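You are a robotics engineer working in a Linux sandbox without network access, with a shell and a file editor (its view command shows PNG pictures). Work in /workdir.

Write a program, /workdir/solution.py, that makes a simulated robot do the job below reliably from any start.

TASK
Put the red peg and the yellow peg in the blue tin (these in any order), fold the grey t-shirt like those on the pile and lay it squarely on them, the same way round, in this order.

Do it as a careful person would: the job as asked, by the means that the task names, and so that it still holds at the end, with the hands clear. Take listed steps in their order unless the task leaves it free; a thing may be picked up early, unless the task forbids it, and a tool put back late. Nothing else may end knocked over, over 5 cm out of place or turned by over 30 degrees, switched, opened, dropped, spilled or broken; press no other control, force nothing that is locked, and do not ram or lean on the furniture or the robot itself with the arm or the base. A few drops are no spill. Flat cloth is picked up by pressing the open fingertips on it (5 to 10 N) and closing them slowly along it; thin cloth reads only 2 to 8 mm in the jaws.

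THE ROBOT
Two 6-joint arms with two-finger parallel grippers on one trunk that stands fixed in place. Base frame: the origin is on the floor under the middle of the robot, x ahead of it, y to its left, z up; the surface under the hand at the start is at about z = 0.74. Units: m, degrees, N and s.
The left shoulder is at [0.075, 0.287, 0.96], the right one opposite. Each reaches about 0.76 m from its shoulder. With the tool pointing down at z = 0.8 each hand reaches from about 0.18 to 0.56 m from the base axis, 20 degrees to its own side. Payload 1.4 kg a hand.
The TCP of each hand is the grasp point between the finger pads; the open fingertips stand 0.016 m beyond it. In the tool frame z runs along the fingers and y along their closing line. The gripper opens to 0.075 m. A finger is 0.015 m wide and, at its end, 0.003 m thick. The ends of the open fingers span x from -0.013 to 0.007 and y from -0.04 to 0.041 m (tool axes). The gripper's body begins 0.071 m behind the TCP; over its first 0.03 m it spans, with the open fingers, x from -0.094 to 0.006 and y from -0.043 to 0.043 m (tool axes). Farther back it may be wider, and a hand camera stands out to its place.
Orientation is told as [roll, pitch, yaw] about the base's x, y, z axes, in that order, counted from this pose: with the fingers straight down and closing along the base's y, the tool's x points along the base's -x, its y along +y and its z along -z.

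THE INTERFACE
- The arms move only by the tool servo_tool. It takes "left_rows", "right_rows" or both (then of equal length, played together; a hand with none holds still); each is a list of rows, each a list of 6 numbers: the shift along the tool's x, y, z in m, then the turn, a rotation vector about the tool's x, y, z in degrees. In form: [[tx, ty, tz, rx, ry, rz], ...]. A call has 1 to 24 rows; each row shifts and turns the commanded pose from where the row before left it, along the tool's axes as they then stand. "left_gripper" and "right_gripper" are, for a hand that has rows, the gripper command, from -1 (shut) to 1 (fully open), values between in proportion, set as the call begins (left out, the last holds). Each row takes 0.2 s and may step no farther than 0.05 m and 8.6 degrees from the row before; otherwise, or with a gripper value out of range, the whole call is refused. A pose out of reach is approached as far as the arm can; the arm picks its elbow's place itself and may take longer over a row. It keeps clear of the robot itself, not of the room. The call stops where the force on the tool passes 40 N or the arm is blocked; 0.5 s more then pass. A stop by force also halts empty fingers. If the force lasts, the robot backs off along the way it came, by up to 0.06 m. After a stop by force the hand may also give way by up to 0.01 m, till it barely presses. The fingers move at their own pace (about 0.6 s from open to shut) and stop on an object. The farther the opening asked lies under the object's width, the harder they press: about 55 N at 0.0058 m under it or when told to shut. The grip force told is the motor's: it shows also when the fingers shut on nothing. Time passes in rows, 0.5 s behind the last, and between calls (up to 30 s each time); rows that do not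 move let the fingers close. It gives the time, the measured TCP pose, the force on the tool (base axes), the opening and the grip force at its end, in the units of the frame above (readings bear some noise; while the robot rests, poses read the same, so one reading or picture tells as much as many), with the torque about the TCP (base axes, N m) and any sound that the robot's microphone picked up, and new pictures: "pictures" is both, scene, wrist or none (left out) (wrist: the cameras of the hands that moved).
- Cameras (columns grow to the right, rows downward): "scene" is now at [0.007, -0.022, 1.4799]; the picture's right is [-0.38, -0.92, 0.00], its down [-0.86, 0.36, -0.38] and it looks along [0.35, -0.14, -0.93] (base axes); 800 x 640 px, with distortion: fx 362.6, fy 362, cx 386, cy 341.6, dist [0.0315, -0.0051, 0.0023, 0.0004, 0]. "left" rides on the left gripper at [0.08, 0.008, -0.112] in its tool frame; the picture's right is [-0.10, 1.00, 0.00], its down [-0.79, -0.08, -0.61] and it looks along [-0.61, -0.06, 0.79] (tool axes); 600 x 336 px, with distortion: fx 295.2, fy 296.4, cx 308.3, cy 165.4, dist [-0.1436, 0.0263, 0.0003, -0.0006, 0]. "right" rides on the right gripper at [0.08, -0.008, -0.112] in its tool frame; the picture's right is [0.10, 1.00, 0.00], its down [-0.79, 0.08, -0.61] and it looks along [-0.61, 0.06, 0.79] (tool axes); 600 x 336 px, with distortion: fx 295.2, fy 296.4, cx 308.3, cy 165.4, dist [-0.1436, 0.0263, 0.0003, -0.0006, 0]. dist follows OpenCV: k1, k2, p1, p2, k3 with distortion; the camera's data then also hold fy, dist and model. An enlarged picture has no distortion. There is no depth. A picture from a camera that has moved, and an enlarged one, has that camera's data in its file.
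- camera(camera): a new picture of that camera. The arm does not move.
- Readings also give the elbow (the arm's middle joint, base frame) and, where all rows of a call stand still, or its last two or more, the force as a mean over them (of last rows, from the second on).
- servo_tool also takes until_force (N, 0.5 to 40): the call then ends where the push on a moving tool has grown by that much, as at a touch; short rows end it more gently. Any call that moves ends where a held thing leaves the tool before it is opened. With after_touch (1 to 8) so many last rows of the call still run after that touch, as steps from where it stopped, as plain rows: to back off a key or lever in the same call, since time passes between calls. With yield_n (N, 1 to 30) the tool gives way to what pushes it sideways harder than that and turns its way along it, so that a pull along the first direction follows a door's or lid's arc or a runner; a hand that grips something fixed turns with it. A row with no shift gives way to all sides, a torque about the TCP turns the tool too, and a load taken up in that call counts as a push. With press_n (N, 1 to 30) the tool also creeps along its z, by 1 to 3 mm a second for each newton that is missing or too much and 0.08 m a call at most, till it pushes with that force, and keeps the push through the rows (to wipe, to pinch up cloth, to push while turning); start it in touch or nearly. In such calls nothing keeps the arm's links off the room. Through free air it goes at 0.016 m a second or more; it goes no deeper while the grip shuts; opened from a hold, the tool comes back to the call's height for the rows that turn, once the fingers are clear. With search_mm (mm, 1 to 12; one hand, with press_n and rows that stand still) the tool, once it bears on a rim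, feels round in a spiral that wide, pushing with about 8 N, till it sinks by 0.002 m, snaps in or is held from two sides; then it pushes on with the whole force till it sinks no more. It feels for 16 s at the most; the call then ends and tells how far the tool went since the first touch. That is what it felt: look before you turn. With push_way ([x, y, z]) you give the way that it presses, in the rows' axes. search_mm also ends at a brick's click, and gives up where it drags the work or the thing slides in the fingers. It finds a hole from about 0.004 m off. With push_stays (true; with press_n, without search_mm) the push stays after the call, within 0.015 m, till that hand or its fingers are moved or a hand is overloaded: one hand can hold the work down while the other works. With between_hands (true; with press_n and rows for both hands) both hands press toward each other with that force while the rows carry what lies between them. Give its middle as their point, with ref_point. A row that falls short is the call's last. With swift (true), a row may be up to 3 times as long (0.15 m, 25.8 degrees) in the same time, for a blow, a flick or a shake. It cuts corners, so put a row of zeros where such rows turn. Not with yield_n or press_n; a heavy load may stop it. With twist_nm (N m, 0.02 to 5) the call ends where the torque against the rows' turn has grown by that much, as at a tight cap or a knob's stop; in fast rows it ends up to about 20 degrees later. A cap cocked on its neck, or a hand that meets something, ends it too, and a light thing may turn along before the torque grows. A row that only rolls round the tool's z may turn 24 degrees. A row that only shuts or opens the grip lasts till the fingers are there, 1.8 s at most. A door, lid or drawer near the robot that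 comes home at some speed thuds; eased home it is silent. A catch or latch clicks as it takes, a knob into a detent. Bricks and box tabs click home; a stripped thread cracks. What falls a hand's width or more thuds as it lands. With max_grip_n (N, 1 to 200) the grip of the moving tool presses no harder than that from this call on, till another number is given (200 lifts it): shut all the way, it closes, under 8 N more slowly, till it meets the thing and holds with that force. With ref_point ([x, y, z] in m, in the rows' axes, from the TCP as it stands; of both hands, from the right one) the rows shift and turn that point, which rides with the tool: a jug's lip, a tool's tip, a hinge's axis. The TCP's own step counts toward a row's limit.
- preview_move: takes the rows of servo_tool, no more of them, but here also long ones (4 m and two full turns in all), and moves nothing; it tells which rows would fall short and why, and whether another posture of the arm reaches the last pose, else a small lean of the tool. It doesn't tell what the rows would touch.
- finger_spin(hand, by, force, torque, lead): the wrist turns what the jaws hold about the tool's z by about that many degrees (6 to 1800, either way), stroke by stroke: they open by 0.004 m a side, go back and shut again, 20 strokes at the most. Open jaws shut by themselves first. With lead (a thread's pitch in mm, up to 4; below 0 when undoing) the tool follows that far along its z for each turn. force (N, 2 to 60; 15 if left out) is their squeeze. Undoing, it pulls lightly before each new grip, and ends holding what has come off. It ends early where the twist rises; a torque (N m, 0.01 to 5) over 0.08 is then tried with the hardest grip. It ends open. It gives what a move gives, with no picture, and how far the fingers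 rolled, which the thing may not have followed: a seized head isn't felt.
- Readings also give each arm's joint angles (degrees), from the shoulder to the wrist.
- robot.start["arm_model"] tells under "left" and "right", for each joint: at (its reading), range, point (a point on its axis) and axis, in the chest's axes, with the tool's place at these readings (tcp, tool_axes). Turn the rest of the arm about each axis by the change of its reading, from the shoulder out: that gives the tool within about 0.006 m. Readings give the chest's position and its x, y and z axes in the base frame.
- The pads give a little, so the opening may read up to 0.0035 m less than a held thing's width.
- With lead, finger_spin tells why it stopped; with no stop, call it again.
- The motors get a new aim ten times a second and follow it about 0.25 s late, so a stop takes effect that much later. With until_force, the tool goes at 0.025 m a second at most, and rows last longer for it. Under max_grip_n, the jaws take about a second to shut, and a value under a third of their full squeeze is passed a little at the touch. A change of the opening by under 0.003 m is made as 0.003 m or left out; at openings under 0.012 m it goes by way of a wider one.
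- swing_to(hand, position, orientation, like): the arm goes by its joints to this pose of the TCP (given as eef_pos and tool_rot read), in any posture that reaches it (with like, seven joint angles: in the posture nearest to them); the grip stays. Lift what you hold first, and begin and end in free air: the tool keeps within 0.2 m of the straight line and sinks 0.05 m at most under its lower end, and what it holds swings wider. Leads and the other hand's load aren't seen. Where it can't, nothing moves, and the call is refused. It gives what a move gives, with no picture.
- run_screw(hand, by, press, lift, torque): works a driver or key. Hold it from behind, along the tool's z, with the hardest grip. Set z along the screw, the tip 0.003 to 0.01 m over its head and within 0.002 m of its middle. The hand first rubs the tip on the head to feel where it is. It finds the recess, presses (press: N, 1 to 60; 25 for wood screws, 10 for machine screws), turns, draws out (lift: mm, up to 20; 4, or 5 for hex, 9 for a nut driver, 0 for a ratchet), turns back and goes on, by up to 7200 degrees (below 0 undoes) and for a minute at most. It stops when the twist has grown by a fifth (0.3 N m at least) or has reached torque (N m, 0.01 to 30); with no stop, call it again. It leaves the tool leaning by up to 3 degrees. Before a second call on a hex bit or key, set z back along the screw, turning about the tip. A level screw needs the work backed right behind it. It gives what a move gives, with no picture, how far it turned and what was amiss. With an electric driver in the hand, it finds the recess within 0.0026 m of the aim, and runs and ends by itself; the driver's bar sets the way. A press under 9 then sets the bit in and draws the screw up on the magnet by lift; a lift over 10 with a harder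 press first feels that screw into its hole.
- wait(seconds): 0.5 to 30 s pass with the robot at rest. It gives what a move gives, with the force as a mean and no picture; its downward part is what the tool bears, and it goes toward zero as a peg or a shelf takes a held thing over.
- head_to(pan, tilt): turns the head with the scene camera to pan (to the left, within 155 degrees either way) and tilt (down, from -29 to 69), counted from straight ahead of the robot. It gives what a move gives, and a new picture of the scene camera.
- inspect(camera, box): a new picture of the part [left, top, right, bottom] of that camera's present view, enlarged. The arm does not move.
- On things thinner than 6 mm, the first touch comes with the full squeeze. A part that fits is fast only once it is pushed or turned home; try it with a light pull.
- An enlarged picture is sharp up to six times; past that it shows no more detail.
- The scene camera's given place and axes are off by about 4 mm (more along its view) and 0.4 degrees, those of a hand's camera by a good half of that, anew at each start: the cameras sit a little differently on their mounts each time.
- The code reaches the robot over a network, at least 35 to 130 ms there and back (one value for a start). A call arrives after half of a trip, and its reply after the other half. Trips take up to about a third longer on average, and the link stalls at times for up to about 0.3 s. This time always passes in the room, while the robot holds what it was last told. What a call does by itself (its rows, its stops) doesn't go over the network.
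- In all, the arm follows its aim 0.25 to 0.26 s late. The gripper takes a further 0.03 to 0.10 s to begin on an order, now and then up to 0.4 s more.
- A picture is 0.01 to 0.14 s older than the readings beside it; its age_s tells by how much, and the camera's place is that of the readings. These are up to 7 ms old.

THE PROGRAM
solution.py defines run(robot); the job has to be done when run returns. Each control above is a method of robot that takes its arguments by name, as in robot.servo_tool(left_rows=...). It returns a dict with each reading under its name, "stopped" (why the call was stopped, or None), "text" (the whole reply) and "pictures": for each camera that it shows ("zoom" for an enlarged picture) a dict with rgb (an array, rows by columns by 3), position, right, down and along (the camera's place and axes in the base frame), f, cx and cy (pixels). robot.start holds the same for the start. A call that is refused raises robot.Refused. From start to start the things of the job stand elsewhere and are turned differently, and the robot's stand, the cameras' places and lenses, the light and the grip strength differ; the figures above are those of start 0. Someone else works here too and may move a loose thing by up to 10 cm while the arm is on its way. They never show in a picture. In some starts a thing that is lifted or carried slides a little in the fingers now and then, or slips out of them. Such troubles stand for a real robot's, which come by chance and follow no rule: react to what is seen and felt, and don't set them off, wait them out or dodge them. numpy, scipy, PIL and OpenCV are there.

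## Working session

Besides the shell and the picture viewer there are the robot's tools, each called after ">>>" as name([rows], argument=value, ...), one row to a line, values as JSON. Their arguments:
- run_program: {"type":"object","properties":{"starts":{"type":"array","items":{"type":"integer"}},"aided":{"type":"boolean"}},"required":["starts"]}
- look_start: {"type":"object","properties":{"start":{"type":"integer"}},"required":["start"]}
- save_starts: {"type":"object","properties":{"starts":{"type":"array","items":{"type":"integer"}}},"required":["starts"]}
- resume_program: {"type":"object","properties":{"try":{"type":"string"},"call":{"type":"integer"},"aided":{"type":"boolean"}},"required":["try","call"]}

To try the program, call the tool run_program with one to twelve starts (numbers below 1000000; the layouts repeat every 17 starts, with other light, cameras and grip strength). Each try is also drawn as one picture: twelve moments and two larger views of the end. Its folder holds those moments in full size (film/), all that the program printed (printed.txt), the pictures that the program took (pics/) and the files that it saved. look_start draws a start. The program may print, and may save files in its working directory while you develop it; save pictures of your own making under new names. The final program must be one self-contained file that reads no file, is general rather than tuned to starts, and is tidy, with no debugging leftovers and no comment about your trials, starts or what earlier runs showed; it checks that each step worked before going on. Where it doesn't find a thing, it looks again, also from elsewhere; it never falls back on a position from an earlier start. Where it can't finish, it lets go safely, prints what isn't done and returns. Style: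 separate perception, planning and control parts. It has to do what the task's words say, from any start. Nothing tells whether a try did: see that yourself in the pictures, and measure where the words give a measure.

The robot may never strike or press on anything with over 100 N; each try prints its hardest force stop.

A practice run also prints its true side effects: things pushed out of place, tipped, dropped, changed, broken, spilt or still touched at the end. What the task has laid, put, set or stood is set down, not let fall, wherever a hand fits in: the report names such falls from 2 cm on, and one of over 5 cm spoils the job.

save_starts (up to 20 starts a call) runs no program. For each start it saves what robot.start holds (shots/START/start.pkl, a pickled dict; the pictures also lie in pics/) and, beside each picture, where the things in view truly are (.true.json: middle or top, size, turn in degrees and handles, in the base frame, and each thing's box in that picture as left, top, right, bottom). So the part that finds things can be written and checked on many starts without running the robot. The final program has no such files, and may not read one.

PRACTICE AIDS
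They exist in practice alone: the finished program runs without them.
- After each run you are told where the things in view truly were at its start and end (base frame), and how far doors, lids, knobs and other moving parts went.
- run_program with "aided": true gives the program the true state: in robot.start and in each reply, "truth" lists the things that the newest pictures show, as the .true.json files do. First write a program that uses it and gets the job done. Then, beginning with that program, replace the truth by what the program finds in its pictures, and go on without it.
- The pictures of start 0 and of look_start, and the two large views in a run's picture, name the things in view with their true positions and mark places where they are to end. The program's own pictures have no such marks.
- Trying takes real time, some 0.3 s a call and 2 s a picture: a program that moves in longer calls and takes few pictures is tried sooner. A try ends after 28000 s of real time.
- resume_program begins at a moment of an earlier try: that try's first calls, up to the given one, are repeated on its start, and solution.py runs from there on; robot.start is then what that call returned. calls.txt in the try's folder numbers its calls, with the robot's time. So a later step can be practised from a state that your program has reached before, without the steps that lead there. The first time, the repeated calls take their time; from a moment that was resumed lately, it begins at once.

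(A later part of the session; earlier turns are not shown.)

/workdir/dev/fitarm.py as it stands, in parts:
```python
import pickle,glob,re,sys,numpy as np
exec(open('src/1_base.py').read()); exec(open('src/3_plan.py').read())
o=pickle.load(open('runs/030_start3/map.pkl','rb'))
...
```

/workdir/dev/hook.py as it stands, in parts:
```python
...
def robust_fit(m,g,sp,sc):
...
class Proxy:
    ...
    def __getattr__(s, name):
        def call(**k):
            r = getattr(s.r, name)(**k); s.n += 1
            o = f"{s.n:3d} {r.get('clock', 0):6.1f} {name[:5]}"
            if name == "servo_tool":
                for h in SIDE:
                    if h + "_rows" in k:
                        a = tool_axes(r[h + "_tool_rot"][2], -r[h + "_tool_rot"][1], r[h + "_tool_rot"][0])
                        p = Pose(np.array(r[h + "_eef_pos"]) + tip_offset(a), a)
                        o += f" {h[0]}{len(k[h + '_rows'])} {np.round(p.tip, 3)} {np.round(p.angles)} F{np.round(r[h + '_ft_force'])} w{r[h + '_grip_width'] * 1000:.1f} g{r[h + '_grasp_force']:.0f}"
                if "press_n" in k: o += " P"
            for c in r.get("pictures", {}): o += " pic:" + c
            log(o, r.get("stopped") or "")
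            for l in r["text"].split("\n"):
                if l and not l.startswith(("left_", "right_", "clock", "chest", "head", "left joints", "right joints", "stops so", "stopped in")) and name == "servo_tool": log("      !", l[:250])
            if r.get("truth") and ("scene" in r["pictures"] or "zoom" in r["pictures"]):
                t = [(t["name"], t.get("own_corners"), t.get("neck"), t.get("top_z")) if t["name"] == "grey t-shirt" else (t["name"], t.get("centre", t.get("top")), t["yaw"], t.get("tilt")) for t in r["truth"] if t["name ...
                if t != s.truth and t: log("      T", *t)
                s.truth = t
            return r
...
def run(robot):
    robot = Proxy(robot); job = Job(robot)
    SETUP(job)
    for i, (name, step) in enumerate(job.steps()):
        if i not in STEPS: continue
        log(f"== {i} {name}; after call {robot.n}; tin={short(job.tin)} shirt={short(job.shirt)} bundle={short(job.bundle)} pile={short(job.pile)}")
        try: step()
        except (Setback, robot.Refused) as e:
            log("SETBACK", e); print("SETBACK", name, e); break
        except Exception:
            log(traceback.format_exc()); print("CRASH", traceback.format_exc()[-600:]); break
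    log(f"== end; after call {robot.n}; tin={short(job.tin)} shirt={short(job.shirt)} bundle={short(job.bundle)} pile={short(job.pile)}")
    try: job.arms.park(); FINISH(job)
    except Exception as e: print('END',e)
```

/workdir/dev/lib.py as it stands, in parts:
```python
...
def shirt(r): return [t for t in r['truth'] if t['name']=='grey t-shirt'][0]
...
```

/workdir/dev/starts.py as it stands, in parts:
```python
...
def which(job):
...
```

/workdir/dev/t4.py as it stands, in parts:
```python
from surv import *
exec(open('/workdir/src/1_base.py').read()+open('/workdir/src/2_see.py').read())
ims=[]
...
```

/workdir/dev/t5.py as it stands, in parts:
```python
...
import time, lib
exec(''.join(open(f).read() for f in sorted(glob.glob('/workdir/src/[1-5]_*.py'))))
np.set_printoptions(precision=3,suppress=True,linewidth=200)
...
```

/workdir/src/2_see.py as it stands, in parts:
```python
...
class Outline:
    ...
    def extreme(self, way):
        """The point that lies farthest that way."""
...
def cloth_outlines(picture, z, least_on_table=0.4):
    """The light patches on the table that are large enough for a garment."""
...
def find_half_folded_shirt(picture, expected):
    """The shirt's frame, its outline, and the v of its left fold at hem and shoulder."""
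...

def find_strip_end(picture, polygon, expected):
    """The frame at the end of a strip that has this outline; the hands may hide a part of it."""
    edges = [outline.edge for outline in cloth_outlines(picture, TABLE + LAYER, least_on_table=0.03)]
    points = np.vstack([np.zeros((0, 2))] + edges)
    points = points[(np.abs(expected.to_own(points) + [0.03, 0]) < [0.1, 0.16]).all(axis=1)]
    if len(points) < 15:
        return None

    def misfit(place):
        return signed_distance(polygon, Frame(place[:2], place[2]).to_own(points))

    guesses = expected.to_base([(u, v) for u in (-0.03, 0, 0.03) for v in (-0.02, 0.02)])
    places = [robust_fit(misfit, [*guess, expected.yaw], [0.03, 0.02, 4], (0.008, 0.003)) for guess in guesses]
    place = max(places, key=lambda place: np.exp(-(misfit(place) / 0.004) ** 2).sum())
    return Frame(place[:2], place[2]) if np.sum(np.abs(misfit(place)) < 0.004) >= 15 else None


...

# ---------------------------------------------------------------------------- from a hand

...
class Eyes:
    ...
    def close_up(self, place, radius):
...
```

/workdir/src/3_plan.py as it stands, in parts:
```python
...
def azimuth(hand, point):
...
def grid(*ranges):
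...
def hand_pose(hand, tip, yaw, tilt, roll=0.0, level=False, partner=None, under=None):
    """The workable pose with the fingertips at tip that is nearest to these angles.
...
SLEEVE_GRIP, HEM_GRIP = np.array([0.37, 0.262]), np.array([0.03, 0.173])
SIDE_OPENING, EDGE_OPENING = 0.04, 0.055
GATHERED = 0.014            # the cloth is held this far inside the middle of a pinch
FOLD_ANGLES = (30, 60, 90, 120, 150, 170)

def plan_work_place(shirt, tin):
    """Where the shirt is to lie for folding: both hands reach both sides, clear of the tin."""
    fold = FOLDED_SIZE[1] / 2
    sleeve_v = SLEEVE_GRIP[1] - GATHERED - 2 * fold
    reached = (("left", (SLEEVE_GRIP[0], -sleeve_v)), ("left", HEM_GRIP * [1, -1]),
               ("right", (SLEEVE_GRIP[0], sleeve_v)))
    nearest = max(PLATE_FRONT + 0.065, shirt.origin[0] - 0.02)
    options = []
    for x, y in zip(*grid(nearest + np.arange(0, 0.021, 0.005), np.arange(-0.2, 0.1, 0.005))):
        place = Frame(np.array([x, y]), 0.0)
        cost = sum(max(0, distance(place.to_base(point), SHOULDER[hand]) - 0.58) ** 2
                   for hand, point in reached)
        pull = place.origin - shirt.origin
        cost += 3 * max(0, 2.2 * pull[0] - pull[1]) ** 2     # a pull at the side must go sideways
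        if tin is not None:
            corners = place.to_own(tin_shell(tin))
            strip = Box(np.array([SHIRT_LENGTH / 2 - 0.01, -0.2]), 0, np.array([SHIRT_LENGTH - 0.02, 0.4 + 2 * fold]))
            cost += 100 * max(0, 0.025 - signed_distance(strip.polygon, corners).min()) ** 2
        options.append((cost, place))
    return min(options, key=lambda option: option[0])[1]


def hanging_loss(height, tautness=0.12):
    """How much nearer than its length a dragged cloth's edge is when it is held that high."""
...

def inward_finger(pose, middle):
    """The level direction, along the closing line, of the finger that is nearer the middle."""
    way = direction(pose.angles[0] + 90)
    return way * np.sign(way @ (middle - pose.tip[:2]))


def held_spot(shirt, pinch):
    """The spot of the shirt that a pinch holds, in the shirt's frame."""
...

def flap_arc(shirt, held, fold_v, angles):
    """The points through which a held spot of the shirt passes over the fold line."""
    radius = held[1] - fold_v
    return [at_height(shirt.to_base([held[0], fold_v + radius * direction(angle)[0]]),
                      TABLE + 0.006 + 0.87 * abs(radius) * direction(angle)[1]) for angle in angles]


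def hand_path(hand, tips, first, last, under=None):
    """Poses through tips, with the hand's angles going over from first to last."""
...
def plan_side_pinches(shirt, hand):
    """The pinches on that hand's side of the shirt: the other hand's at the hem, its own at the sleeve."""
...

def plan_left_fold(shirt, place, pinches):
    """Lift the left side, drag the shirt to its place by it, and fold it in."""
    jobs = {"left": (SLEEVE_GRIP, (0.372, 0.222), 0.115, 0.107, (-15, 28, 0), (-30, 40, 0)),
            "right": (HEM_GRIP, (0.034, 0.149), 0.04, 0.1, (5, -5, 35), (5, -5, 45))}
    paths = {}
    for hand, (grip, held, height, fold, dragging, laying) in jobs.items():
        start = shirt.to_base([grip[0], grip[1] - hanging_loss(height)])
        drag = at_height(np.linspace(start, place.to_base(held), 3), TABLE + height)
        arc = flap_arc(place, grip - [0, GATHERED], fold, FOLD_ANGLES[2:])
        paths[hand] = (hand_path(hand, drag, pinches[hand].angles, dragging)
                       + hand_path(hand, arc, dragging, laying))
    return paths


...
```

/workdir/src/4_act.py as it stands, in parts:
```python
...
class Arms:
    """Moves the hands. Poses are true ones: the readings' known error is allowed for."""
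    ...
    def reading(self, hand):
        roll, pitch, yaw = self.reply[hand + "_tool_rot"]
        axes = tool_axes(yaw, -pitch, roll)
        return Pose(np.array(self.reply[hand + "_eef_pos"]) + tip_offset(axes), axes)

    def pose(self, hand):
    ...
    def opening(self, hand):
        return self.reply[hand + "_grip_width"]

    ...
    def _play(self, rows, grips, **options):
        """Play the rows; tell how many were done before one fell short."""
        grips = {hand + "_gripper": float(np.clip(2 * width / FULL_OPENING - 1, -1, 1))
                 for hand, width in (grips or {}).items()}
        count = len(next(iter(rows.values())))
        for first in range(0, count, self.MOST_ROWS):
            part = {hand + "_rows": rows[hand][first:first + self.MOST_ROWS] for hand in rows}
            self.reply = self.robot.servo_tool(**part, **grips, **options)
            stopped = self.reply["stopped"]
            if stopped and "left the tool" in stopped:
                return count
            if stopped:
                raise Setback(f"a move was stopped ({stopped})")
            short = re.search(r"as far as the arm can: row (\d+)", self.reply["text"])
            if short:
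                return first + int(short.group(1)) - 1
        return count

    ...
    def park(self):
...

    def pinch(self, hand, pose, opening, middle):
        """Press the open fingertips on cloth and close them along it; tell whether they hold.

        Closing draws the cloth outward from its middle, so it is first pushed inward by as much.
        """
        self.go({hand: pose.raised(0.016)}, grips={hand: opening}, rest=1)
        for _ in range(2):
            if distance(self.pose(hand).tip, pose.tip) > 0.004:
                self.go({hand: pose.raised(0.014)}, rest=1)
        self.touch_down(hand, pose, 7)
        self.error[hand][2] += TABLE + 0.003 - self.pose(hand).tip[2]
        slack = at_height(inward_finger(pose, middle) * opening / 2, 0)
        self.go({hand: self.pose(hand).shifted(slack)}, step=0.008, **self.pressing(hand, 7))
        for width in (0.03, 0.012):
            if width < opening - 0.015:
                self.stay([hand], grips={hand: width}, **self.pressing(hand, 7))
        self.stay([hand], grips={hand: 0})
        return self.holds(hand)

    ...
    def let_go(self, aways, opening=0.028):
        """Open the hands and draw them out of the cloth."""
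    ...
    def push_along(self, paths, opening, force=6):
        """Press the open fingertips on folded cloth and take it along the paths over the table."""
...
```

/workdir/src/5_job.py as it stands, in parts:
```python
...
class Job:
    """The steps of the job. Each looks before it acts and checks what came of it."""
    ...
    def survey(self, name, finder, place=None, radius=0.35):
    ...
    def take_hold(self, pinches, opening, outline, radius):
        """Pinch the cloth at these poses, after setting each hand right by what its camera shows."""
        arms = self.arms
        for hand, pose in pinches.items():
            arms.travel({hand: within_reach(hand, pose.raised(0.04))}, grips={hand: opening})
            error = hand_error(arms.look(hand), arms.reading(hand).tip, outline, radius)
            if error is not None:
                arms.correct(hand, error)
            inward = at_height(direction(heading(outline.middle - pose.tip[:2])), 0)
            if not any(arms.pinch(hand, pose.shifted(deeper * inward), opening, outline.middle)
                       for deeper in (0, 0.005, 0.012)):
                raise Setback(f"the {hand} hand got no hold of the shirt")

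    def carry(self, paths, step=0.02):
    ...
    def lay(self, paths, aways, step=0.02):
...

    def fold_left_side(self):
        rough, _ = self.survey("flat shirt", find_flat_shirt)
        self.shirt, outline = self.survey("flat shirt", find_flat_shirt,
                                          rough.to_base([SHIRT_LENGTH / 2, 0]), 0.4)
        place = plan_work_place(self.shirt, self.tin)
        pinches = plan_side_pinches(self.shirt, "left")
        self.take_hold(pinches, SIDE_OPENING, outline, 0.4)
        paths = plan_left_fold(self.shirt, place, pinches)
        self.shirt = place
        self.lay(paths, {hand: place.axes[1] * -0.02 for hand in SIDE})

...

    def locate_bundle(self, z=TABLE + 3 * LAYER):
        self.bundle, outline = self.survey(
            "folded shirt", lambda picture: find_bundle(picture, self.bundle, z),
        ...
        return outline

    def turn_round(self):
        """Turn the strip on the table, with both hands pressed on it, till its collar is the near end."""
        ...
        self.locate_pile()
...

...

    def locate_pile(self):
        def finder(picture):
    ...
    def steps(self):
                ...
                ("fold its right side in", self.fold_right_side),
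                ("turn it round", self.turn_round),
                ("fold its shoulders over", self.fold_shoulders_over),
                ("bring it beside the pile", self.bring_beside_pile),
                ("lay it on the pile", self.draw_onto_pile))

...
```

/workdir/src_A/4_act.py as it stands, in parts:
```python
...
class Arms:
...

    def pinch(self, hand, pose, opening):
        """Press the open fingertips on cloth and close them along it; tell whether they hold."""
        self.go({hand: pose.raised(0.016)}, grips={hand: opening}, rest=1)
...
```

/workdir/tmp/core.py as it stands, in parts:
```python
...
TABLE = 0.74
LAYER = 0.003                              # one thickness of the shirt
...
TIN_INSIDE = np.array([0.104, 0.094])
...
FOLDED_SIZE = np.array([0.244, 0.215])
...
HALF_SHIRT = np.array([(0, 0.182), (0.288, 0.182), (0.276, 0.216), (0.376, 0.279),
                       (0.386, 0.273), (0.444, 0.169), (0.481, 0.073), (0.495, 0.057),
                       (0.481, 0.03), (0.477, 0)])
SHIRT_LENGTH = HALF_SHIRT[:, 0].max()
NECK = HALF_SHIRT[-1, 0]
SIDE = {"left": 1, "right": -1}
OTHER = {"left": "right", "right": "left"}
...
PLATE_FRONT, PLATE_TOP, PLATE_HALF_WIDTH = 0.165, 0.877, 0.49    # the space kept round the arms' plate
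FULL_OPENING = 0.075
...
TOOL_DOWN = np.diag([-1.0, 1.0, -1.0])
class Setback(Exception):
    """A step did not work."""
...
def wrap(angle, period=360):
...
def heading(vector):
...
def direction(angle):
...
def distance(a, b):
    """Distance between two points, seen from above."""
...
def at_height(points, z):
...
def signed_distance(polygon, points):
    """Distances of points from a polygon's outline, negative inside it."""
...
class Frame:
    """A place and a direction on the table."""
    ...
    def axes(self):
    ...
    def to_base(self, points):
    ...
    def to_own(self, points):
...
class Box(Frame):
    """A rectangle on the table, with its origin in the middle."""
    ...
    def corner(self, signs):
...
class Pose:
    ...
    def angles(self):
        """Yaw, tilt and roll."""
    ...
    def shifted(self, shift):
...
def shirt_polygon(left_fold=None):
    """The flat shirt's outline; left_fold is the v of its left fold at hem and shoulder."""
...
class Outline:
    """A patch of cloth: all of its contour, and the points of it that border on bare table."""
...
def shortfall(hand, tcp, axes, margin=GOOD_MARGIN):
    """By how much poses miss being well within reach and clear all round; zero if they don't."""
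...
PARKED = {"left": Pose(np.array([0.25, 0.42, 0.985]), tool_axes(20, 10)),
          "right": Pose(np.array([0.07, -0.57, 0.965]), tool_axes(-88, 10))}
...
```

View /workdir/tmp/a.png

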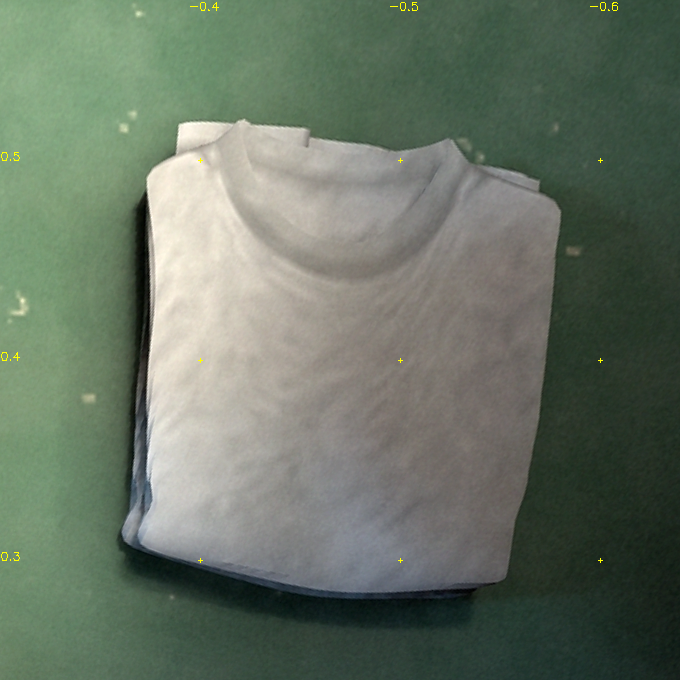

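```bash
cd /workdir && cp -r src src_A2 && python - <<'E'
import re
def cut(s,a,b,new=''):
    i=s.index(a); j=s.index(b,i) if b else len(s)
    return s[:i]+new+s[j:]
# ---- perception
s=open('src/2_see.py').read()
s=cut(s,'def find_strip_end','# ---------------------------------------------------------------------------- from a hand','''def find_hem(picture, expected):
    """The frame at the middle of a strip's near end; the hands may hide the rest of the strip."""
    edges = [outline.edge for outline in cloth_outlines(picture, TABLE + 2 * LAYER, least_on_table=0.1)]
    points = np.vstack([np.zeros((0, 2))] + edges)
    points = points[(np.abs(expected.to_own(points) - [0.03, 0]) < [0.13, 0.16]).all(axis=1)]
    if len(points) < 40:
        return None

    def misfit(place):
        end = np.array([(0, 0.5), (0, -0.5), (1, -0.5), (1, 0.5)]) * [1, place[3]]
        return signed_distance(end, Frame(place[:2], place[2]).to_own(points))

    nearest = expected.to_base([np.percentile(expected.to_own(points)[:, 0], 15), 0])
    place = robust_fit(misfit, [*nearest, expected.yaw, 0.2], [0.03, 0.03, 6, 0.03], (0.02, 0.006))
    return Frame(place[:2], place[2]) if np.mean(np.abs(misfit(place)) < 0.01) > 0.5 else None


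''')
open('src/2_see.py','w').write(s)

# ---- planning
s=open('src/3_plan.py').read()
s=cut(s,'GATHERED = 0.014','def plan_work_place','''FOLD_ANGLES = (90, 120, 150, 170)


''')
s=s.replace("sleeve_v = SLEEVE_GRIP[1] - GATHERED - 2 * fold","sleeve_v = SLEEVE_GRIP[1] - 0.014 - 2 * fold")
s=cut(s,'def inward_finger','def flap_arc','''def held_spot(frame, pinch, opening, middle):
    """The spot that a pinch holds, in a frame: what lay under the finger nearer the cloth's middle."""
    way = direction(pinch.angles[0] + 90)
    return frame.to_own(pinch.tip[:2] + opening / 2 * way * np.sign(way @ (middle - pinch.tip[:2])))


''')
s=cut(s,'def plan_left_fold',None,'''def plan_side_fold(shirt, place, side, pinches, folds):
    """Lift a side, drag the shirt to its place by it, and fold it in at the v of hem and sleeve."""
    sign, middle = SIDE[side], shirt.to_base([SHIRT_LENGTH / 2, 0])
    hem_angles = {"left": ((5, -5, 35), (5, -5, 45)), "right": RIGHT_HEM}[side]
    sleeve_angles = ((-15 * sign, 28, 0), (-30 * sign, 40, 0))
    paths = {}
    for hand, fold, height, loss, taut, (dragging, laying) in (
            (side, folds[1] - 0.002 * sign, 0.115, 0.021, 0.007, sleeve_angles),
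            (OTHER[side], folds[0] - 0.002 * sign, 0.04, 0.004, 0.002, hem_angles)):
        held = held_spot(shirt, pinches[hand], SIDE_OPENING, middle) + [taut, 0]
        start = pinches[hand].tip[:2] - sign * hanging_loss(height) * shirt.axes[1]
        drag = at_height(np.linspace(start, place.to_base(held - [0, sign * loss]), 3), TABLE + height)
        path = []
        for tips, first, last in ((drag, pinches[hand].angles, dragging),
                                  (flap_arc(place, held, fold, FOLD_ANGLES), dragging, laying)):
            under = paths[side][len(path):] if hand == "left" != side else None
            path += hand_path(hand, tips, first, last, under)
        paths[hand] = path
    return paths


def plan_pull_nearer(strip, outline):
    """The right hand's stroke, near the hem, that brings the shoulders within reach; None if they are."""
    shift = max(corner[0] for corner in shoulder_corners(strip, outline).values()) - SHOULDER_REACH
    if shift < 0.015:
        return None
    shift = np.array([-shift - 0.008, 0])
    hem = strip.corner((-1, 0))
    start = hem + max(0.06, PLATE_FRONT + 0.075 - shift[0] - hem[0]) * strip.axes[0]
    end = hand_pose("right", at_height(start + shift, TABLE + 0.006), strip.yaw, -10, level=True)
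    return {"right": [end.shifted(at_height(-shift, 0)), end]}


def shoulder_corners(strip, outline):
    return {hand: outline.extreme(direction(strip.yaw + 55 * side)) for hand, side in SIDE.items()}


def edge_pinch(hand, point, outward, tilt, inside=0.012, lean=7, partner=None):
    """A pinch over a thick edge: one finger on the table outside it and one on the cloth."""
    bearing = azimuth(hand, point)
    yaw = bearing + wrap(heading(outward) + 90 - bearing, 180)
    outer_finger = np.sign(direction(yaw + 90) @ outward)
    tip = at_height(point - inside * outward, TABLE + 0.008)
    return hand_pose(hand, tip, yaw, tilt, -lean * outer_finger, level=True, partner=partner)


def plan_shoulder_pinches(strip, outline):
    corners = shoulder_corners(strip, outline)
    return {hand: edge_pinch(hand, corners[hand] - FROM_SIDE * side * strip.axes[1],
                             direction(strip.yaw + SPLAY * side), 25, INSIDE, LEAN, corners[OTHER[hand]])
            for hand, side in SIDE.items()}


def plan_both_hands(frame, profile, half_span, angles):
    """Paths side by side along a frame's u; profile and the left hand's angles go by waypoint."""
    return {hand: [hand_pose(hand, at_height(frame.to_base([u, side * half_span]), z),
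                             side * yaw + frame.yaw, tilt, side * roll,
                             partner=frame.to_base([u, -side * half_span]))
                   for (u, z), (yaw, tilt, roll) in zip(profile, angles)]
            for hand, side in SIDE.items()}


def plan_turning_stroke(bundle, goal):
    """Both hands' poses as they press near opposite corners and turn the bundle to goal."""
    turn = goal.yaw - bundle.yaw
    way = [Frame(origin, bundle.yaw + turn * share)
           for origin, share in zip(np.linspace(bundle.origin, goal.origin, 5), np.linspace(0, 1, 5))]
    spots = np.transpose(grid((-1, 1), (-1, 1))) * (bundle.size / 2 - TURN_INSET)
    left = max(spots, key=lambda spot: way[2].to_base(spot)[1])
    paths = {}
    for hand, spot in (("left", left), ("right", -left)):
        yaw = azimuth(hand, way[2].to_base(spot)) - way[2].yaw
        paths[hand] = [hand_pose(hand, at_height(place.to_base(spot), TABLE + 0.012), yaw + place.yaw, 10,
                                 partner=place.to_base(-spot)) for place in way]
    return paths
''')
open('src/3_plan.py','w').write(s)

# ---- control
s=open('src/4_act.py').read()
s=s.replace('''    def pinch(self, hand, pose, opening, middle):
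        """Press the open fingertips on cloth and close them along it; tell whether they hold.

        Closing draws the cloth outward from its middle, so it is first pushed inward by as much.
        """''','''    def pinch(self, hand, pose, opening):
        """Press the open fingertips on cloth and close them along it; tell whether they hold."""''')
s=cut(s,"        slack = at_height(inward_finger","        for width in (0.03")
open('src/4_act.py','w').write(s)

# ---- job
s=open('src/5_job.py').read()
s=s.replace("opening, outline.middle)","opening)")
s=cut(s,'    def fold_left_side','    def locate_bundle','''    def fold_side(self, side, outline, place, folds):
        pinches = plan_side_pinches(self.shirt, side)
        self.take_hold(pinches, SIDE_OPENING, outline, 0.4)
        paths = plan_side_fold(self.shirt, place, side, pinches, folds)
        self.shirt = place
        self.lay(paths, {hand: -0.02 * SIDE[side] * place.axes[1] for hand in SIDE})

    def fold_left_side(self):
        rough, _ = self.survey("flat shirt", find_flat_shirt)
        self.shirt, outline = self.survey("flat shirt", find_flat_shirt,
                                          rough.to_base([SHIRT_LENGTH / 2, 0]), 0.4)
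        self.fold_side("left", outline, plan_work_place(self.shirt, self.tin), (0.1, 0.1075))

    def fold_right_side(self):
        self.shirt, outline, left_fold = self.survey(
            "half-folded shirt", lambda picture: find_half_folded_shirt(picture, self.shirt),
            self.shirt.to_base([SHIRT_LENGTH / 2, -0.05]), 0.38)
        fold = np.clip(np.interp(SLEEVE_GRIP[0], [0, NECK], left_fold) - FOLDED_SIZE[1], -0.12, -0.1)
        place = Frame(self.shirt.to_base(RIGHT_DRAG), self.shirt.yaw)
        self.bundle = Box(place.to_base([NECK / 2, 0]), place.yaw, np.array([NECK, FOLDED_SIZE[1]]))
        self.fold_side("right", outline, place, (-0.1, fold))

''')
s=cut(s,'    def turn_round','    def locate_pile','''    def pull_nearer(self):
        """Slide the strip towards the robot till the hands reach its shoulders; give its outline."""
        for _ in range(3):
            outline = self.locate_bundle(TABLE + 2 * LAYER)
            stroke = plan_pull_nearer(self.bundle, outline)
            if stroke is None:
                return outline
            self.arms.push_along(stroke, FULL_OPENING, force=5)
        raise Setback("the shoulders did not come within reach")

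    def fold_shoulders_over(self):
        """Lift the shoulders, which draws the hem away from the robot, and lay them on the hem."""
        outline = self.pull_nearer()
        strip = self.bundle
        pinches = plan_shoulder_pinches(strip, outline)
        held = np.array([held_spot(strip, pose, END_OPENING, strip.origin) for pose in pinches.values()])
        beyond = (outline.contour @ strip.axes[0]).max() - strip.to_base(held.mean(axis=0)) @ strip.axes[0]
        half_span = distance(*held) / 2 + TAUT
        self.take_hold(pinches, END_OPENING, outline, 0.25)
        start, y = np.mean([pose.tip[:2] for pose in pinches.values()], axis=0)
        lane, height, top = Frame(np.array([0, y]), 0.0), 0.22, start + 0.01
        first = np.mean([pose.angles * [side, 1, side] for pose, side in zip(pinches.values(), SIDE.values())], axis=0)
        hanging = (-70, 30, 10)
        self.carry(plan_both_hands(lane, [(start - 0.01, TABLE + 0.05), (start - 0.005, TABLE + 0.14), (top, TABLE + height)],
                                   half_span, np.linspace(first, hanging, 4)[1:]), step=0.025)
        expected = Frame(lane.to_base([top - SHIRT_LENGTH + beyond + hanging_loss(height, 0.06), 0]), 0.0)
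        hem = find_hem(self.eyes.close_up(expected.to_base([0.05, 0]), 0.2), expected) or expected
        end, reach = beyond - OVERLAP, FOLDED_SIZE[0] - beyond
        profile = [(end + reach * (1 + direction(angle)[0]), TABLE + 0.015 + 0.9 * reach * direction(angle)[1])
                   for angle in (90, 115, 140, 160, 176)]
        self.bundle = Box(hem.to_base([FOLDED_SIZE[0] / 2 - OVERLAP, 0]), hem.yaw + 180, FOLDED_SIZE)
        self.carry(plan_both_hands(hem, profile, half_span, np.linspace(hanging, LAYING, 5)), step=0.025)
        self.arms.let_go({hand: -hem.axes[0] * AWAY for hand in SIDE}, LET_GO)

    def turn_round(self):
        """Turn the bundle on the table, with both hands pressed on it, till it lies like the pile."""
        self.locate_pile()
        for _ in range(4):
            self.locate_bundle()
            bundle = self.bundle
            turn = wrap(self.pile.yaw - bundle.yaw)
            if abs(turn) < 15:
                return
            goal = Box(np.array([0.43, -0.06]), bundle.yaw + turn / np.ceil(abs(turn) / 110), bundle.size)
            self.arms.push_along(plan_turning_stroke(bundle, goal), 0.04)
            self.bundle = goal
        raise Setback("the folded shirt did not turn round")

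''')
s=s.replace('''                ("turn it round", self.turn_round),
                ("fold its shoulders over", self.fold_shoulders_over),
''','''                ("fold its shoulders over", self.fold_shoulders_over),
                ("turn it round", self.turn_round),
''')
open('src/5_job.py','w').write(s)
E
cat > dev/cfg.py <<'E'


TRACE="find_flat_shirt find_half_folded_shirt find_bundle find_pile find_hem plan_work_place tin_from_hand"
WATCH=("grey t-shirt",)
STEPS=range(8)
RIGHT_HEM=((-50,10,-20),(-10,-5,-45)); RIGHT_DRAG=(-0.01,-0.035)
SHOULDER_REACH,FROM_SIDE,SPLAY,INSIDE,LEAN=0.64,0.005,35,0.01,5
END_OPENING,TAUT,OVERLAP,LAYING,AWAY,LET_GO=0.05,0.005,0.005,(-90,25,25),0.02,0.028
TURN_INSET=np.array([0.045,0.035])
def SETUP(job):
    global RIGHT_HEM,RIGHT_DRAG,SHOULDER_REACH,FROM_SIDE,SPLAY,INSIDE,LEAN,END_OPENING,TAUT,OVERLAP,LAYING,AWAY,LET_GO
    n=[0,1,3,7,8,9,2,4,5].index(which(job))
    RIGHT_HEM=[((-50,10,-20),(-10,-5,-45)),((-40,10,-20),(35,-15,-30)),((-65,35,0),(-65,42,-10))][n%3]
    V=n//3
    if V==1: SHOULDER_REACH,FROM_SIDE,SPLAY,LAYING=0.61,0.014,15,(-90,25,35)
    if V==2: SPLAY,FROM_SIDE,LAYING=45,0.0,(-115,20,25)
def FINISH(job): job.eyes.close_up(job.bundle.origin,0.25)
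E
sed -i 's/    try: job.arms.park(); FINISH(job)/    try: job.make_safe() if any(job.arms.opening(h)<0.02 for h in SIDE) else job.arms.park(); FINISH(job)/' dev/hook.py
sh dev/mk.sh && cat dev/t7.py dev/util.py | head -70; cat dev/starts.py | cut -c1-300
```

```text
import sys; sys.path.insert(0,'/workdir/dev')
from util import *
for f in ('1_base','2_see','3_plan'): exec(open(f'/workdir/src/{f}.py').read())
np.set_printoptions(precision=3,suppress=True,linewidth=200)
import time
ims=[]
for s,(x,y) in {0:(0.458,-0.03),3:(0.446,0.0),7:(0.45,-0.115),9:(0.44,-0.05),8:(0.51,-0.01),1:(0.47,-0.01)}.items():
    d=load(sorted(glob.glob(f'runs/031_start{s}/pics/*scene.png'))[1]); P=Picture(d)
    sh,o=find_flat_shirt(P); tin=find_tin(P); pile=find_pile(P,sh.to_base([0.2,0]))
    class S: polygon=sh.to_base(shirt_polygon())
    t=time.time()
    room=Room(P,S); near=max(PLATE_FRONT+0.06,find_table_edge(P,0)+0.025)
    things=[Box(tin.origin,tin.yaw,TIN_INSIDE+0.006).polygon]+([pile[0].polygon] if pile else [])
    strip=Box(np.array([x,y]),0.,np.array([0.475,0.19]))
    im=top(d,0.745,(0.1,0.85),(-0.65,0.35),res=0.0016)
    px=lambda p: np.int32(np.c_[(0.35-p[:,1])/0.0016,(0.85-p[:,0])/0.0016])
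    for k in range(2):
        way=plan_turning_way(strip,near,room,things)
        way=[p for p in way if abs(p.yaw-way[0].yaw)<108]
        paths=plan_turning_stroke(way)
        for h,pp in paths.items(): print(s,h,[tuple(p.angles.round().astype(int).tolist()) for p in pp],max(shortfall(h,p.tcp,p.axes) for p in pp).round())
        for p in way: cv2.polylines(im,[px(p.polygon)],True,(0,0,255) if k else (255,0,0),1)
        for pp in paths.values(): cv2.polylines(im,[px(np.array([p.tip for p in pp]))],False,(0,255,255),2)
        strip=way[-1]
    print(s,near,pile is not None,strip,time.time()-t); ims.append(im)
cv2.imwrite('tmp/a.png',sheet(ims,3))
import numpy as np, cv2, pickle, json, glob
def load(png):
    d=json.load(open(png[:-4]+'.json')); d['rgb']=cv2.imread(png)[:,:,::-1].copy()
    for k in ('position','right','down','along'): d[k]=np.array(d[k])
    return d
def project(p,P):
    P=np.asarray(P,float)-p['position']
    x=P@p['right']; y=P@p['down']; z=P@p['along']
    z=np.where(z>1e-3,z,np.nan)
    x=x/z;y=y/z
    k1,k2,p1,p2,k3=p.get('dist',[0]*5) if p.get('dist') is not None else [0]*5
    r2=x*x+y*y; g=1+k1*r2+k2*r2*r2+k3*r2**3
    xd=x*g+2*p1*x*y+p2*(r2+2*x*x); yd=y*g+p1*(r2+2*y*y)+2*p2*x*y
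    u=p['f']*xd+p['cx']; v=p.get('fy',p['f'])*yd+p['cy']
    bad=r2>3
    return np.stack([np.where(bad,np.nan,u),np.where(bad,np.nan,v)],-1)
def ray(p,uv):
    K=np.array([[p['f'],0,p['cx']],[0,p.get('fy',p['f']),p['cy']],[0,0,1.]])
    n=cv2.undistortPoints(np.array(uv,float).reshape(-1,1,2),K,np.array(p.get('dist',[0]*5),float)).reshape(-1,2)
    return n[:,:1]*p['right']+n[:,1:]*p['down']+p['along']
def onplane(p,uv,z):
    d=ray(p,uv); return p['position']+d*((z-p['position'][2])/d[:,2:3])
def top(p,z=0.743,x=(0.1,0.85),y=(-0.8,0.35),res=0.00125,grid=True):
    xs=np.arange(x[1],x[0],-res); ys=np.arange(y[1],y[0],-res)
    Y,X=np.meshgrid(ys,xs)
    uv=np.nan_to_num(project(p,np.stack([X,Y,X*0+z],-1)),nan=-10).astype(np.float32)
    im=cv2.remap(p['rgb'],uv[...,0],uv[...,1],cv2.INTER_LINEAR)[:,:,::-1].copy()
    if grid:
        for gx in np.arange(np.ceil(x[0]*10)/10,x[1],0.1):
            r=int(round((x[1]-gx)/res)); cv2.putText(im,'%.1f'%gx,(0,r),0,0.4,(0,255,255),1)
            for gy in np.arange(np.ceil(y[0]*10)/10,y[1],0.1):
                c=int(round((y[1]-gy)/res)); cv2.drawMarker(im,(c,r),(0,255,255),0,5,1)
        for gy in np.arange(np.ceil(y[0]*10)/10,y[1],0.1):
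            c=int(round((y[1]-gy)/res)); cv2.putText(im,'%.1f'%gy,(c-12,10),0,0.4,(0,255,255),1)
    return im
def sheet(ims,cols,w=None):
    if w: ims=[cv2.resize(i,(w,int(i.shape[0]*w/i.shape[1])),interpolation=cv2.INTER_AREA) for i in ims]
    H=max(i.shape[0] for i in ims); W=max(i.shape[1] for i in ims)
    rows=(len(ims)+cols-1)//cols
    o=np.zeros((rows*H,cols*W,3),np.uint8)
    for k,i in enumerate(ims): o[k//cols*H:k//cols*H+i.shape[0],k%cols*W:k%cols*W+i.shape[1]]=i
    return o
STARTS={362.6: 0, 427.6: 1, 418.2: 2, 322.7: 3, 366.9: 4, 374.6: 5, 329.3: 6, 422.7: 7, 441.6: 8, 361.5: 9, 376.8: 10, 381.6: 11, 315.6: 12, 437.1: 13, 367.7: 14, 350.7: 15, 371.9: 16}
def which(job):
    f=job.arms.robot.r.camera(camera="scene")["pictures"]["scene"]["f"] if "scene" not in job.arms.robot.start["pictures"] else job.arms.robot.start["pictures"]["scene"]["f"]
    return STARTS.get(round(f,1))
```

```bash
cd /workdir && cat > dev/dry.py <<'E'
# dry run of the cloth steps with a perfect fake robot and made-up outlines
import sys,pickle,glob; sys.path.insert(0,'/workdir/dev')
for f in sorted(glob.glob('/workdir/src/[1-5]_*.py')): exec(open(f).read())
exec(open('/workdir/dev/cfg.py').read())
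np.set_printoptions(precision=3,suppress=True,linewidth=200)
S=int(sys.argv[1]); which=lambda job:S
class Fake:
    class Refused(Exception): pass
    def __init__(s):
        s.p={h:[PARKED[h].tcp,PARKED[h].axes] for h in SIDE}; s.w={h:0.075 for h in SIDE}; s.start=s.rep()
    def rep(s):
        r=dict(stopped=None,text='',pictures={})
        for h,(t,a) in s.p.items():
            r[h+'_eef_pos']=t; r[h+'_tool_rot']=Rotation.from_matrix(a@TOOL_DOWN).as_euler('xyz',degrees=True); r[h+'_grip_width']=s.w[h]; r[h+'_ft_force']=[0,0,0]; r[h+'_grasp_force']=10
        return r
    def servo_tool(s,**k):
        for h in SIDE:
            if h+'_gripper' in k: s.w[h]=max(0.0035,(k[h+'_gripper']+1)/2*0.075)
            for row in k.get(h+'_rows',[]):
                t,a=s.p[h]; s.p[h]=[t+a@row[:3],a@Rotation.from_rotvec(row[3:],degrees=True).as_matrix()]
        return s.rep()
def dense(poly,z=0.745):
    c=np.linspace(poly,np.roll(poly,-1,axis=0),60,endpoint=False).transpose(1,0,2).reshape(-1,2); return Outline(c,c,z)
job=Job(Fake()); SETUP(job)
hand_error=lambda *a:None; find_hem=lambda *a:None
job.arms.look=lambda h:None; job.eyes.close_up=lambda *a:None
_f=Arms.follow
def follow(self,paths,**k):
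    if len(next(iter(paths.values())))in range(2,9) and 'turn' not in k or 'press_n' in k:
        for h,p in paths.items(): print('  ',h[0],*[f"{np.round(q.tip,2)}{tuple(q.angles.round().astype(int).tolist())}{'!%d'%shortfall(h,q.tcp,q.axes) if shortfall(h,q.tcp,q.axes)>1 else ''}" for q in p])
    _f(self,paths,**k)
Arms.follow=follow
yc=float(sys.argv[2]); x0=float(sys.argv[3])
job.tin=Box(np.array([0.688,yc+0.31]),0,TIN_INSIDE)
_pa=Arms.push_along
def pa(self,paths,*a,**k):
    if len(paths)==1 and job.bundle.size[0]>0.4:
        p=paths['right']; job.bundle=Box(job.bundle.origin+(p[-1].tip-p[0].tip)[:2],job.bundle.yaw,job.bundle.size)
    _pa(self,paths,*a,**k)
Arms.push_along=pa
def survey(name,finder,place=None,radius=0):
    job.arms.park()
    if name=='flat shirt': f=Frame(np.array([x0,yc]),0.); return f,dense(f.to_base(shirt_polygon()))
    if name=='half-folded shirt': return job.shirt,dense(job.shirt.to_base(shirt_polygon([0.1,0.107]))),np.array([0.1,0.107])
    if name=='folded shirt':
        b=job.bundle
        if b.size[0]>0.4:
            half=np.vstack([(0,0.1),(0.468,0.107),HALF_SHIRT[6:]]); return b,dense(b.to_base(np.vstack([half,half[-2::-1]*[1,-1]])-[NECK/2,0]))
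        return b,dense(b.polygon)
    if name=='pile': b=Box(np.array([0.357,yc-0.37]),-10.,FOLDED_SIZE); return b,dense(b.polygon)
job.survey=survey
for i,(n,st) in enumerate(job.steps()):
    if i>=2 and i in eval(sys.argv[4] if len(sys.argv)>4 else 'range(20)'): print('==',n); st()
E
python dev/dry.py 0 -0.23 0.234 2>&1 | cut -c1-330
```

```text
== fold the shirt's left side in
   r [ 0.26 -0.06  0.74](0, -25, 0)
   l [0.6  0.03 0.74](-18, 28, 0)
   l [ 0.6  -0.01  0.86](-17, 38, 0) [0.6  0.05 0.86](-16, 30, 0) [0.6  0.12 0.86](-15, 28, 0) [0.6  0.01 0.87](-19, 35, 0) [ 0.6  -0.06  0.85](-23, 42, -4) [ 0.6  -0.11  0.81](-26, 47, -4) [ 0.6  -0.13  0.77](-30, 50, 0)
   r [ 0.26 -0.07  0.78](2, -18, 12) [ 0.26 -0.01  0.78](3, -12, 23) [0.26 0.05 0.78](5, -5, 35) [ 0.26 -0.    0.79](5, -5, 38) [ 0.26 -0.03  0.79](5, -5, 40) [ 0.26 -0.05  0.77](5, -5, 42) [ 0.26 -0.06  0.75](5, -5, 45)
   l [ 0.59 -0.14  0.77](-30, 50, 0)!2 [ 0.6  -0.15  0.83](-30, 56, 0)
   r [ 0.26 -0.08  0.76](5, -5, 45) [ 0.26 -0.08  0.82](5, -5, 45)
== fold its right side in
   l [ 0.26 -0.27  0.74](-70, 46, 0)
   r [ 0.6  -0.36  0.74](18, 22, 0)
   r [ 0.6  -0.32  0.86](17, 24, 0) [ 0.6  -0.34  0.86](16, 26, 0) [ 0.59 -0.36  0.86](15, 28, 0) [ 0.59 -0.24  0.86](19, 31, 0) [ 0.59 -0.17  0.85](22, 34, 0) [ 0.59 -0.13  0.8 ](26, 37, 0) [ 0.59 -0.11  0.77](30, 40, 0)
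   l [ 0.26 -0.26  0.78](-63, 44, -11) [ 0.27 -0.28  0.78](-57, 42, -21) [ 0.27 -0.3   0.78](-45, 32, -36) [ 0.27 -0.23  0.81](-30, 22, -34) [ 0.27 -0.2   0.8 ](-20, 8, -40) [ 0.27 -0.17  0.78](-15, 3, -43) [ 0.27 -0.17  0.76](-10, -5, -45)
   l [ 0.27 -0.15  0.76](-10, -5, -45) [ 0.27 -0.15  0.82](-10, -5, -45)
   r [ 0.59 -0.09  0.77](30, 40, 0) [ 0.59 -0.09  0.83](30, 40, 0)
== fold its shoulders over
   r [ 0.3  -0.13  0.75](0, -10, 0)
   r [ 0.24 -0.13  0.75](0, -10, 0)
   r [ 0.24 -0.13  0.76](0, -10, 0) [ 0.24 -0.13  0.82](0, -10, 0)
   l [ 0.62 -0.04  0.75](-45, 43, -5)
   r [ 0.62 -0.23  0.75](55, 31, 5)
   l [ 0.61 -0.05  0.79](-52, 41, 4) [ 0.62 -0.05  0.88](-63, 46, 9) [ 0.63 -0.05  0.96](-70, 54, 18)
   r [ 0.61 -0.22  0.79](57, 35, 0) [ 0.62 -0.22  0.88](63, 32, -5) [ 0.63 -0.22  0.96](65, 36, -14)
   l [ 0.57 -0.05  0.93](-70, 38, 14) [ 0.49 -0.05  0.91](-75, 29, 14) [ 0.43 -0.05  0.87](-80, 27, 18) [ 0.39 -0.05  0.81](-85, 26, 21) [ 0.38 -0.05  0.77](-90, 25, 25)
   r [ 0.57 -0.22  0.93](70, 30, -10) [ 0.49 -0.22  0.91](75, 29, -14) [ 0.43 -0.22  0.87](80, 27, -18) [ 0.39 -0.22  0.81](85, 26, -21) [ 0.38 -0.22  0.77](90, 25, -25)
   l [ 0.36 -0.05  0.77](-90, 25, 25) [ 0.36 -0.05  0.83](-90, 25, 25)
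   r [ 0.36 -0.22  0.77](90, 25, -25) [ 0.36 -0.22  0.83](90, 25, -25)
== turn it round
   l [ 0.53 -0.06  0.76](-74, 22, 8)
   r [ 0.37 -0.21  0.76](-28, 10, 0)
   l [ 0.49 -0.02  0.76](-58, 14, 0) [0.45 0.01 0.76](-37, 10, 0) [0.4  0.02 0.76](-16, 10, 0) [0.36 0.02 0.76](6, 10, 0)
   r [ 0.4  -0.21  0.76](-7, 10, 0) [ 0.43 -0.2   0.76](15, 10, 0) [ 0.47 -0.18  0.76](36, 10, 0) [ 0.5  -0.14  0.76](57, 10, 0)
   l [0.36 0.02 0.76](6, 10, 0) [0.36 0.02 0.82](6, 10, 0)
   r [ 0.5  -0.14  0.76](57, 10, 0) [ 0.5  -0.14  0.82](57, 10, 0)
   l [0.51 0.01 0.76](-76, 14, 0)
   r [ 0.35 -0.13  0.76](-22, 10, 0)
   l [0.48 0.03 0.76](-55, 10, 0) [0.44 0.05 0.76](-34, 10, 0) [0.4  0.04 0.76](-13, 10, 0) [0.37 0.02 0.76](9, 10, 0)
   r [ 0.38 -0.15  0.76](-1, 10, 0) [ 0.42 -0.17  0.76](21, 10, 0) [ 0.46 -0.16  0.76](42, 10, 0) [ 0.49 -0.14  0.76](63, 10, 0)
   l [0.37 0.02 0.76](9, 10, 0) [0.37 0.02 0.82](9, 10, 0)
   r [ 0.49 -0.14  0.76](63, 10, 0) [ 0.49 -0.14  0.82](63, 10, 0)
== bring it beside the pile
   r [ 0.43 -0.06  0.76](-12, 28, 0)
   r [ 0.61 -0.17  0.76](-12, 28, 0) [ 0.65 -0.43  0.76](-12, 28, 0)
   r [ 0.65 -0.43  0.77](-12, 28, 0) [ 0.65 -0.43  0.83](-12, 32, 0)
== lay it on the pile
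   r [ 0.52 -0.5   0.75](-59, 10, 7)
   r [ 0.5  -0.51  0.8 ](-59, 14, 7) [ 0.41 -0.57  0.8 ](-59, 17, 8) [ 0.32 -0.62  0.8 ](-59, 21, 8) [ 0.24 -0.67  0.8 ](-59, 25, 8)
   r [ 0.22 -0.68  0.81](-59, 25, 8) [ 0.22 -0.68  0.87](-59, 25, 8)
```

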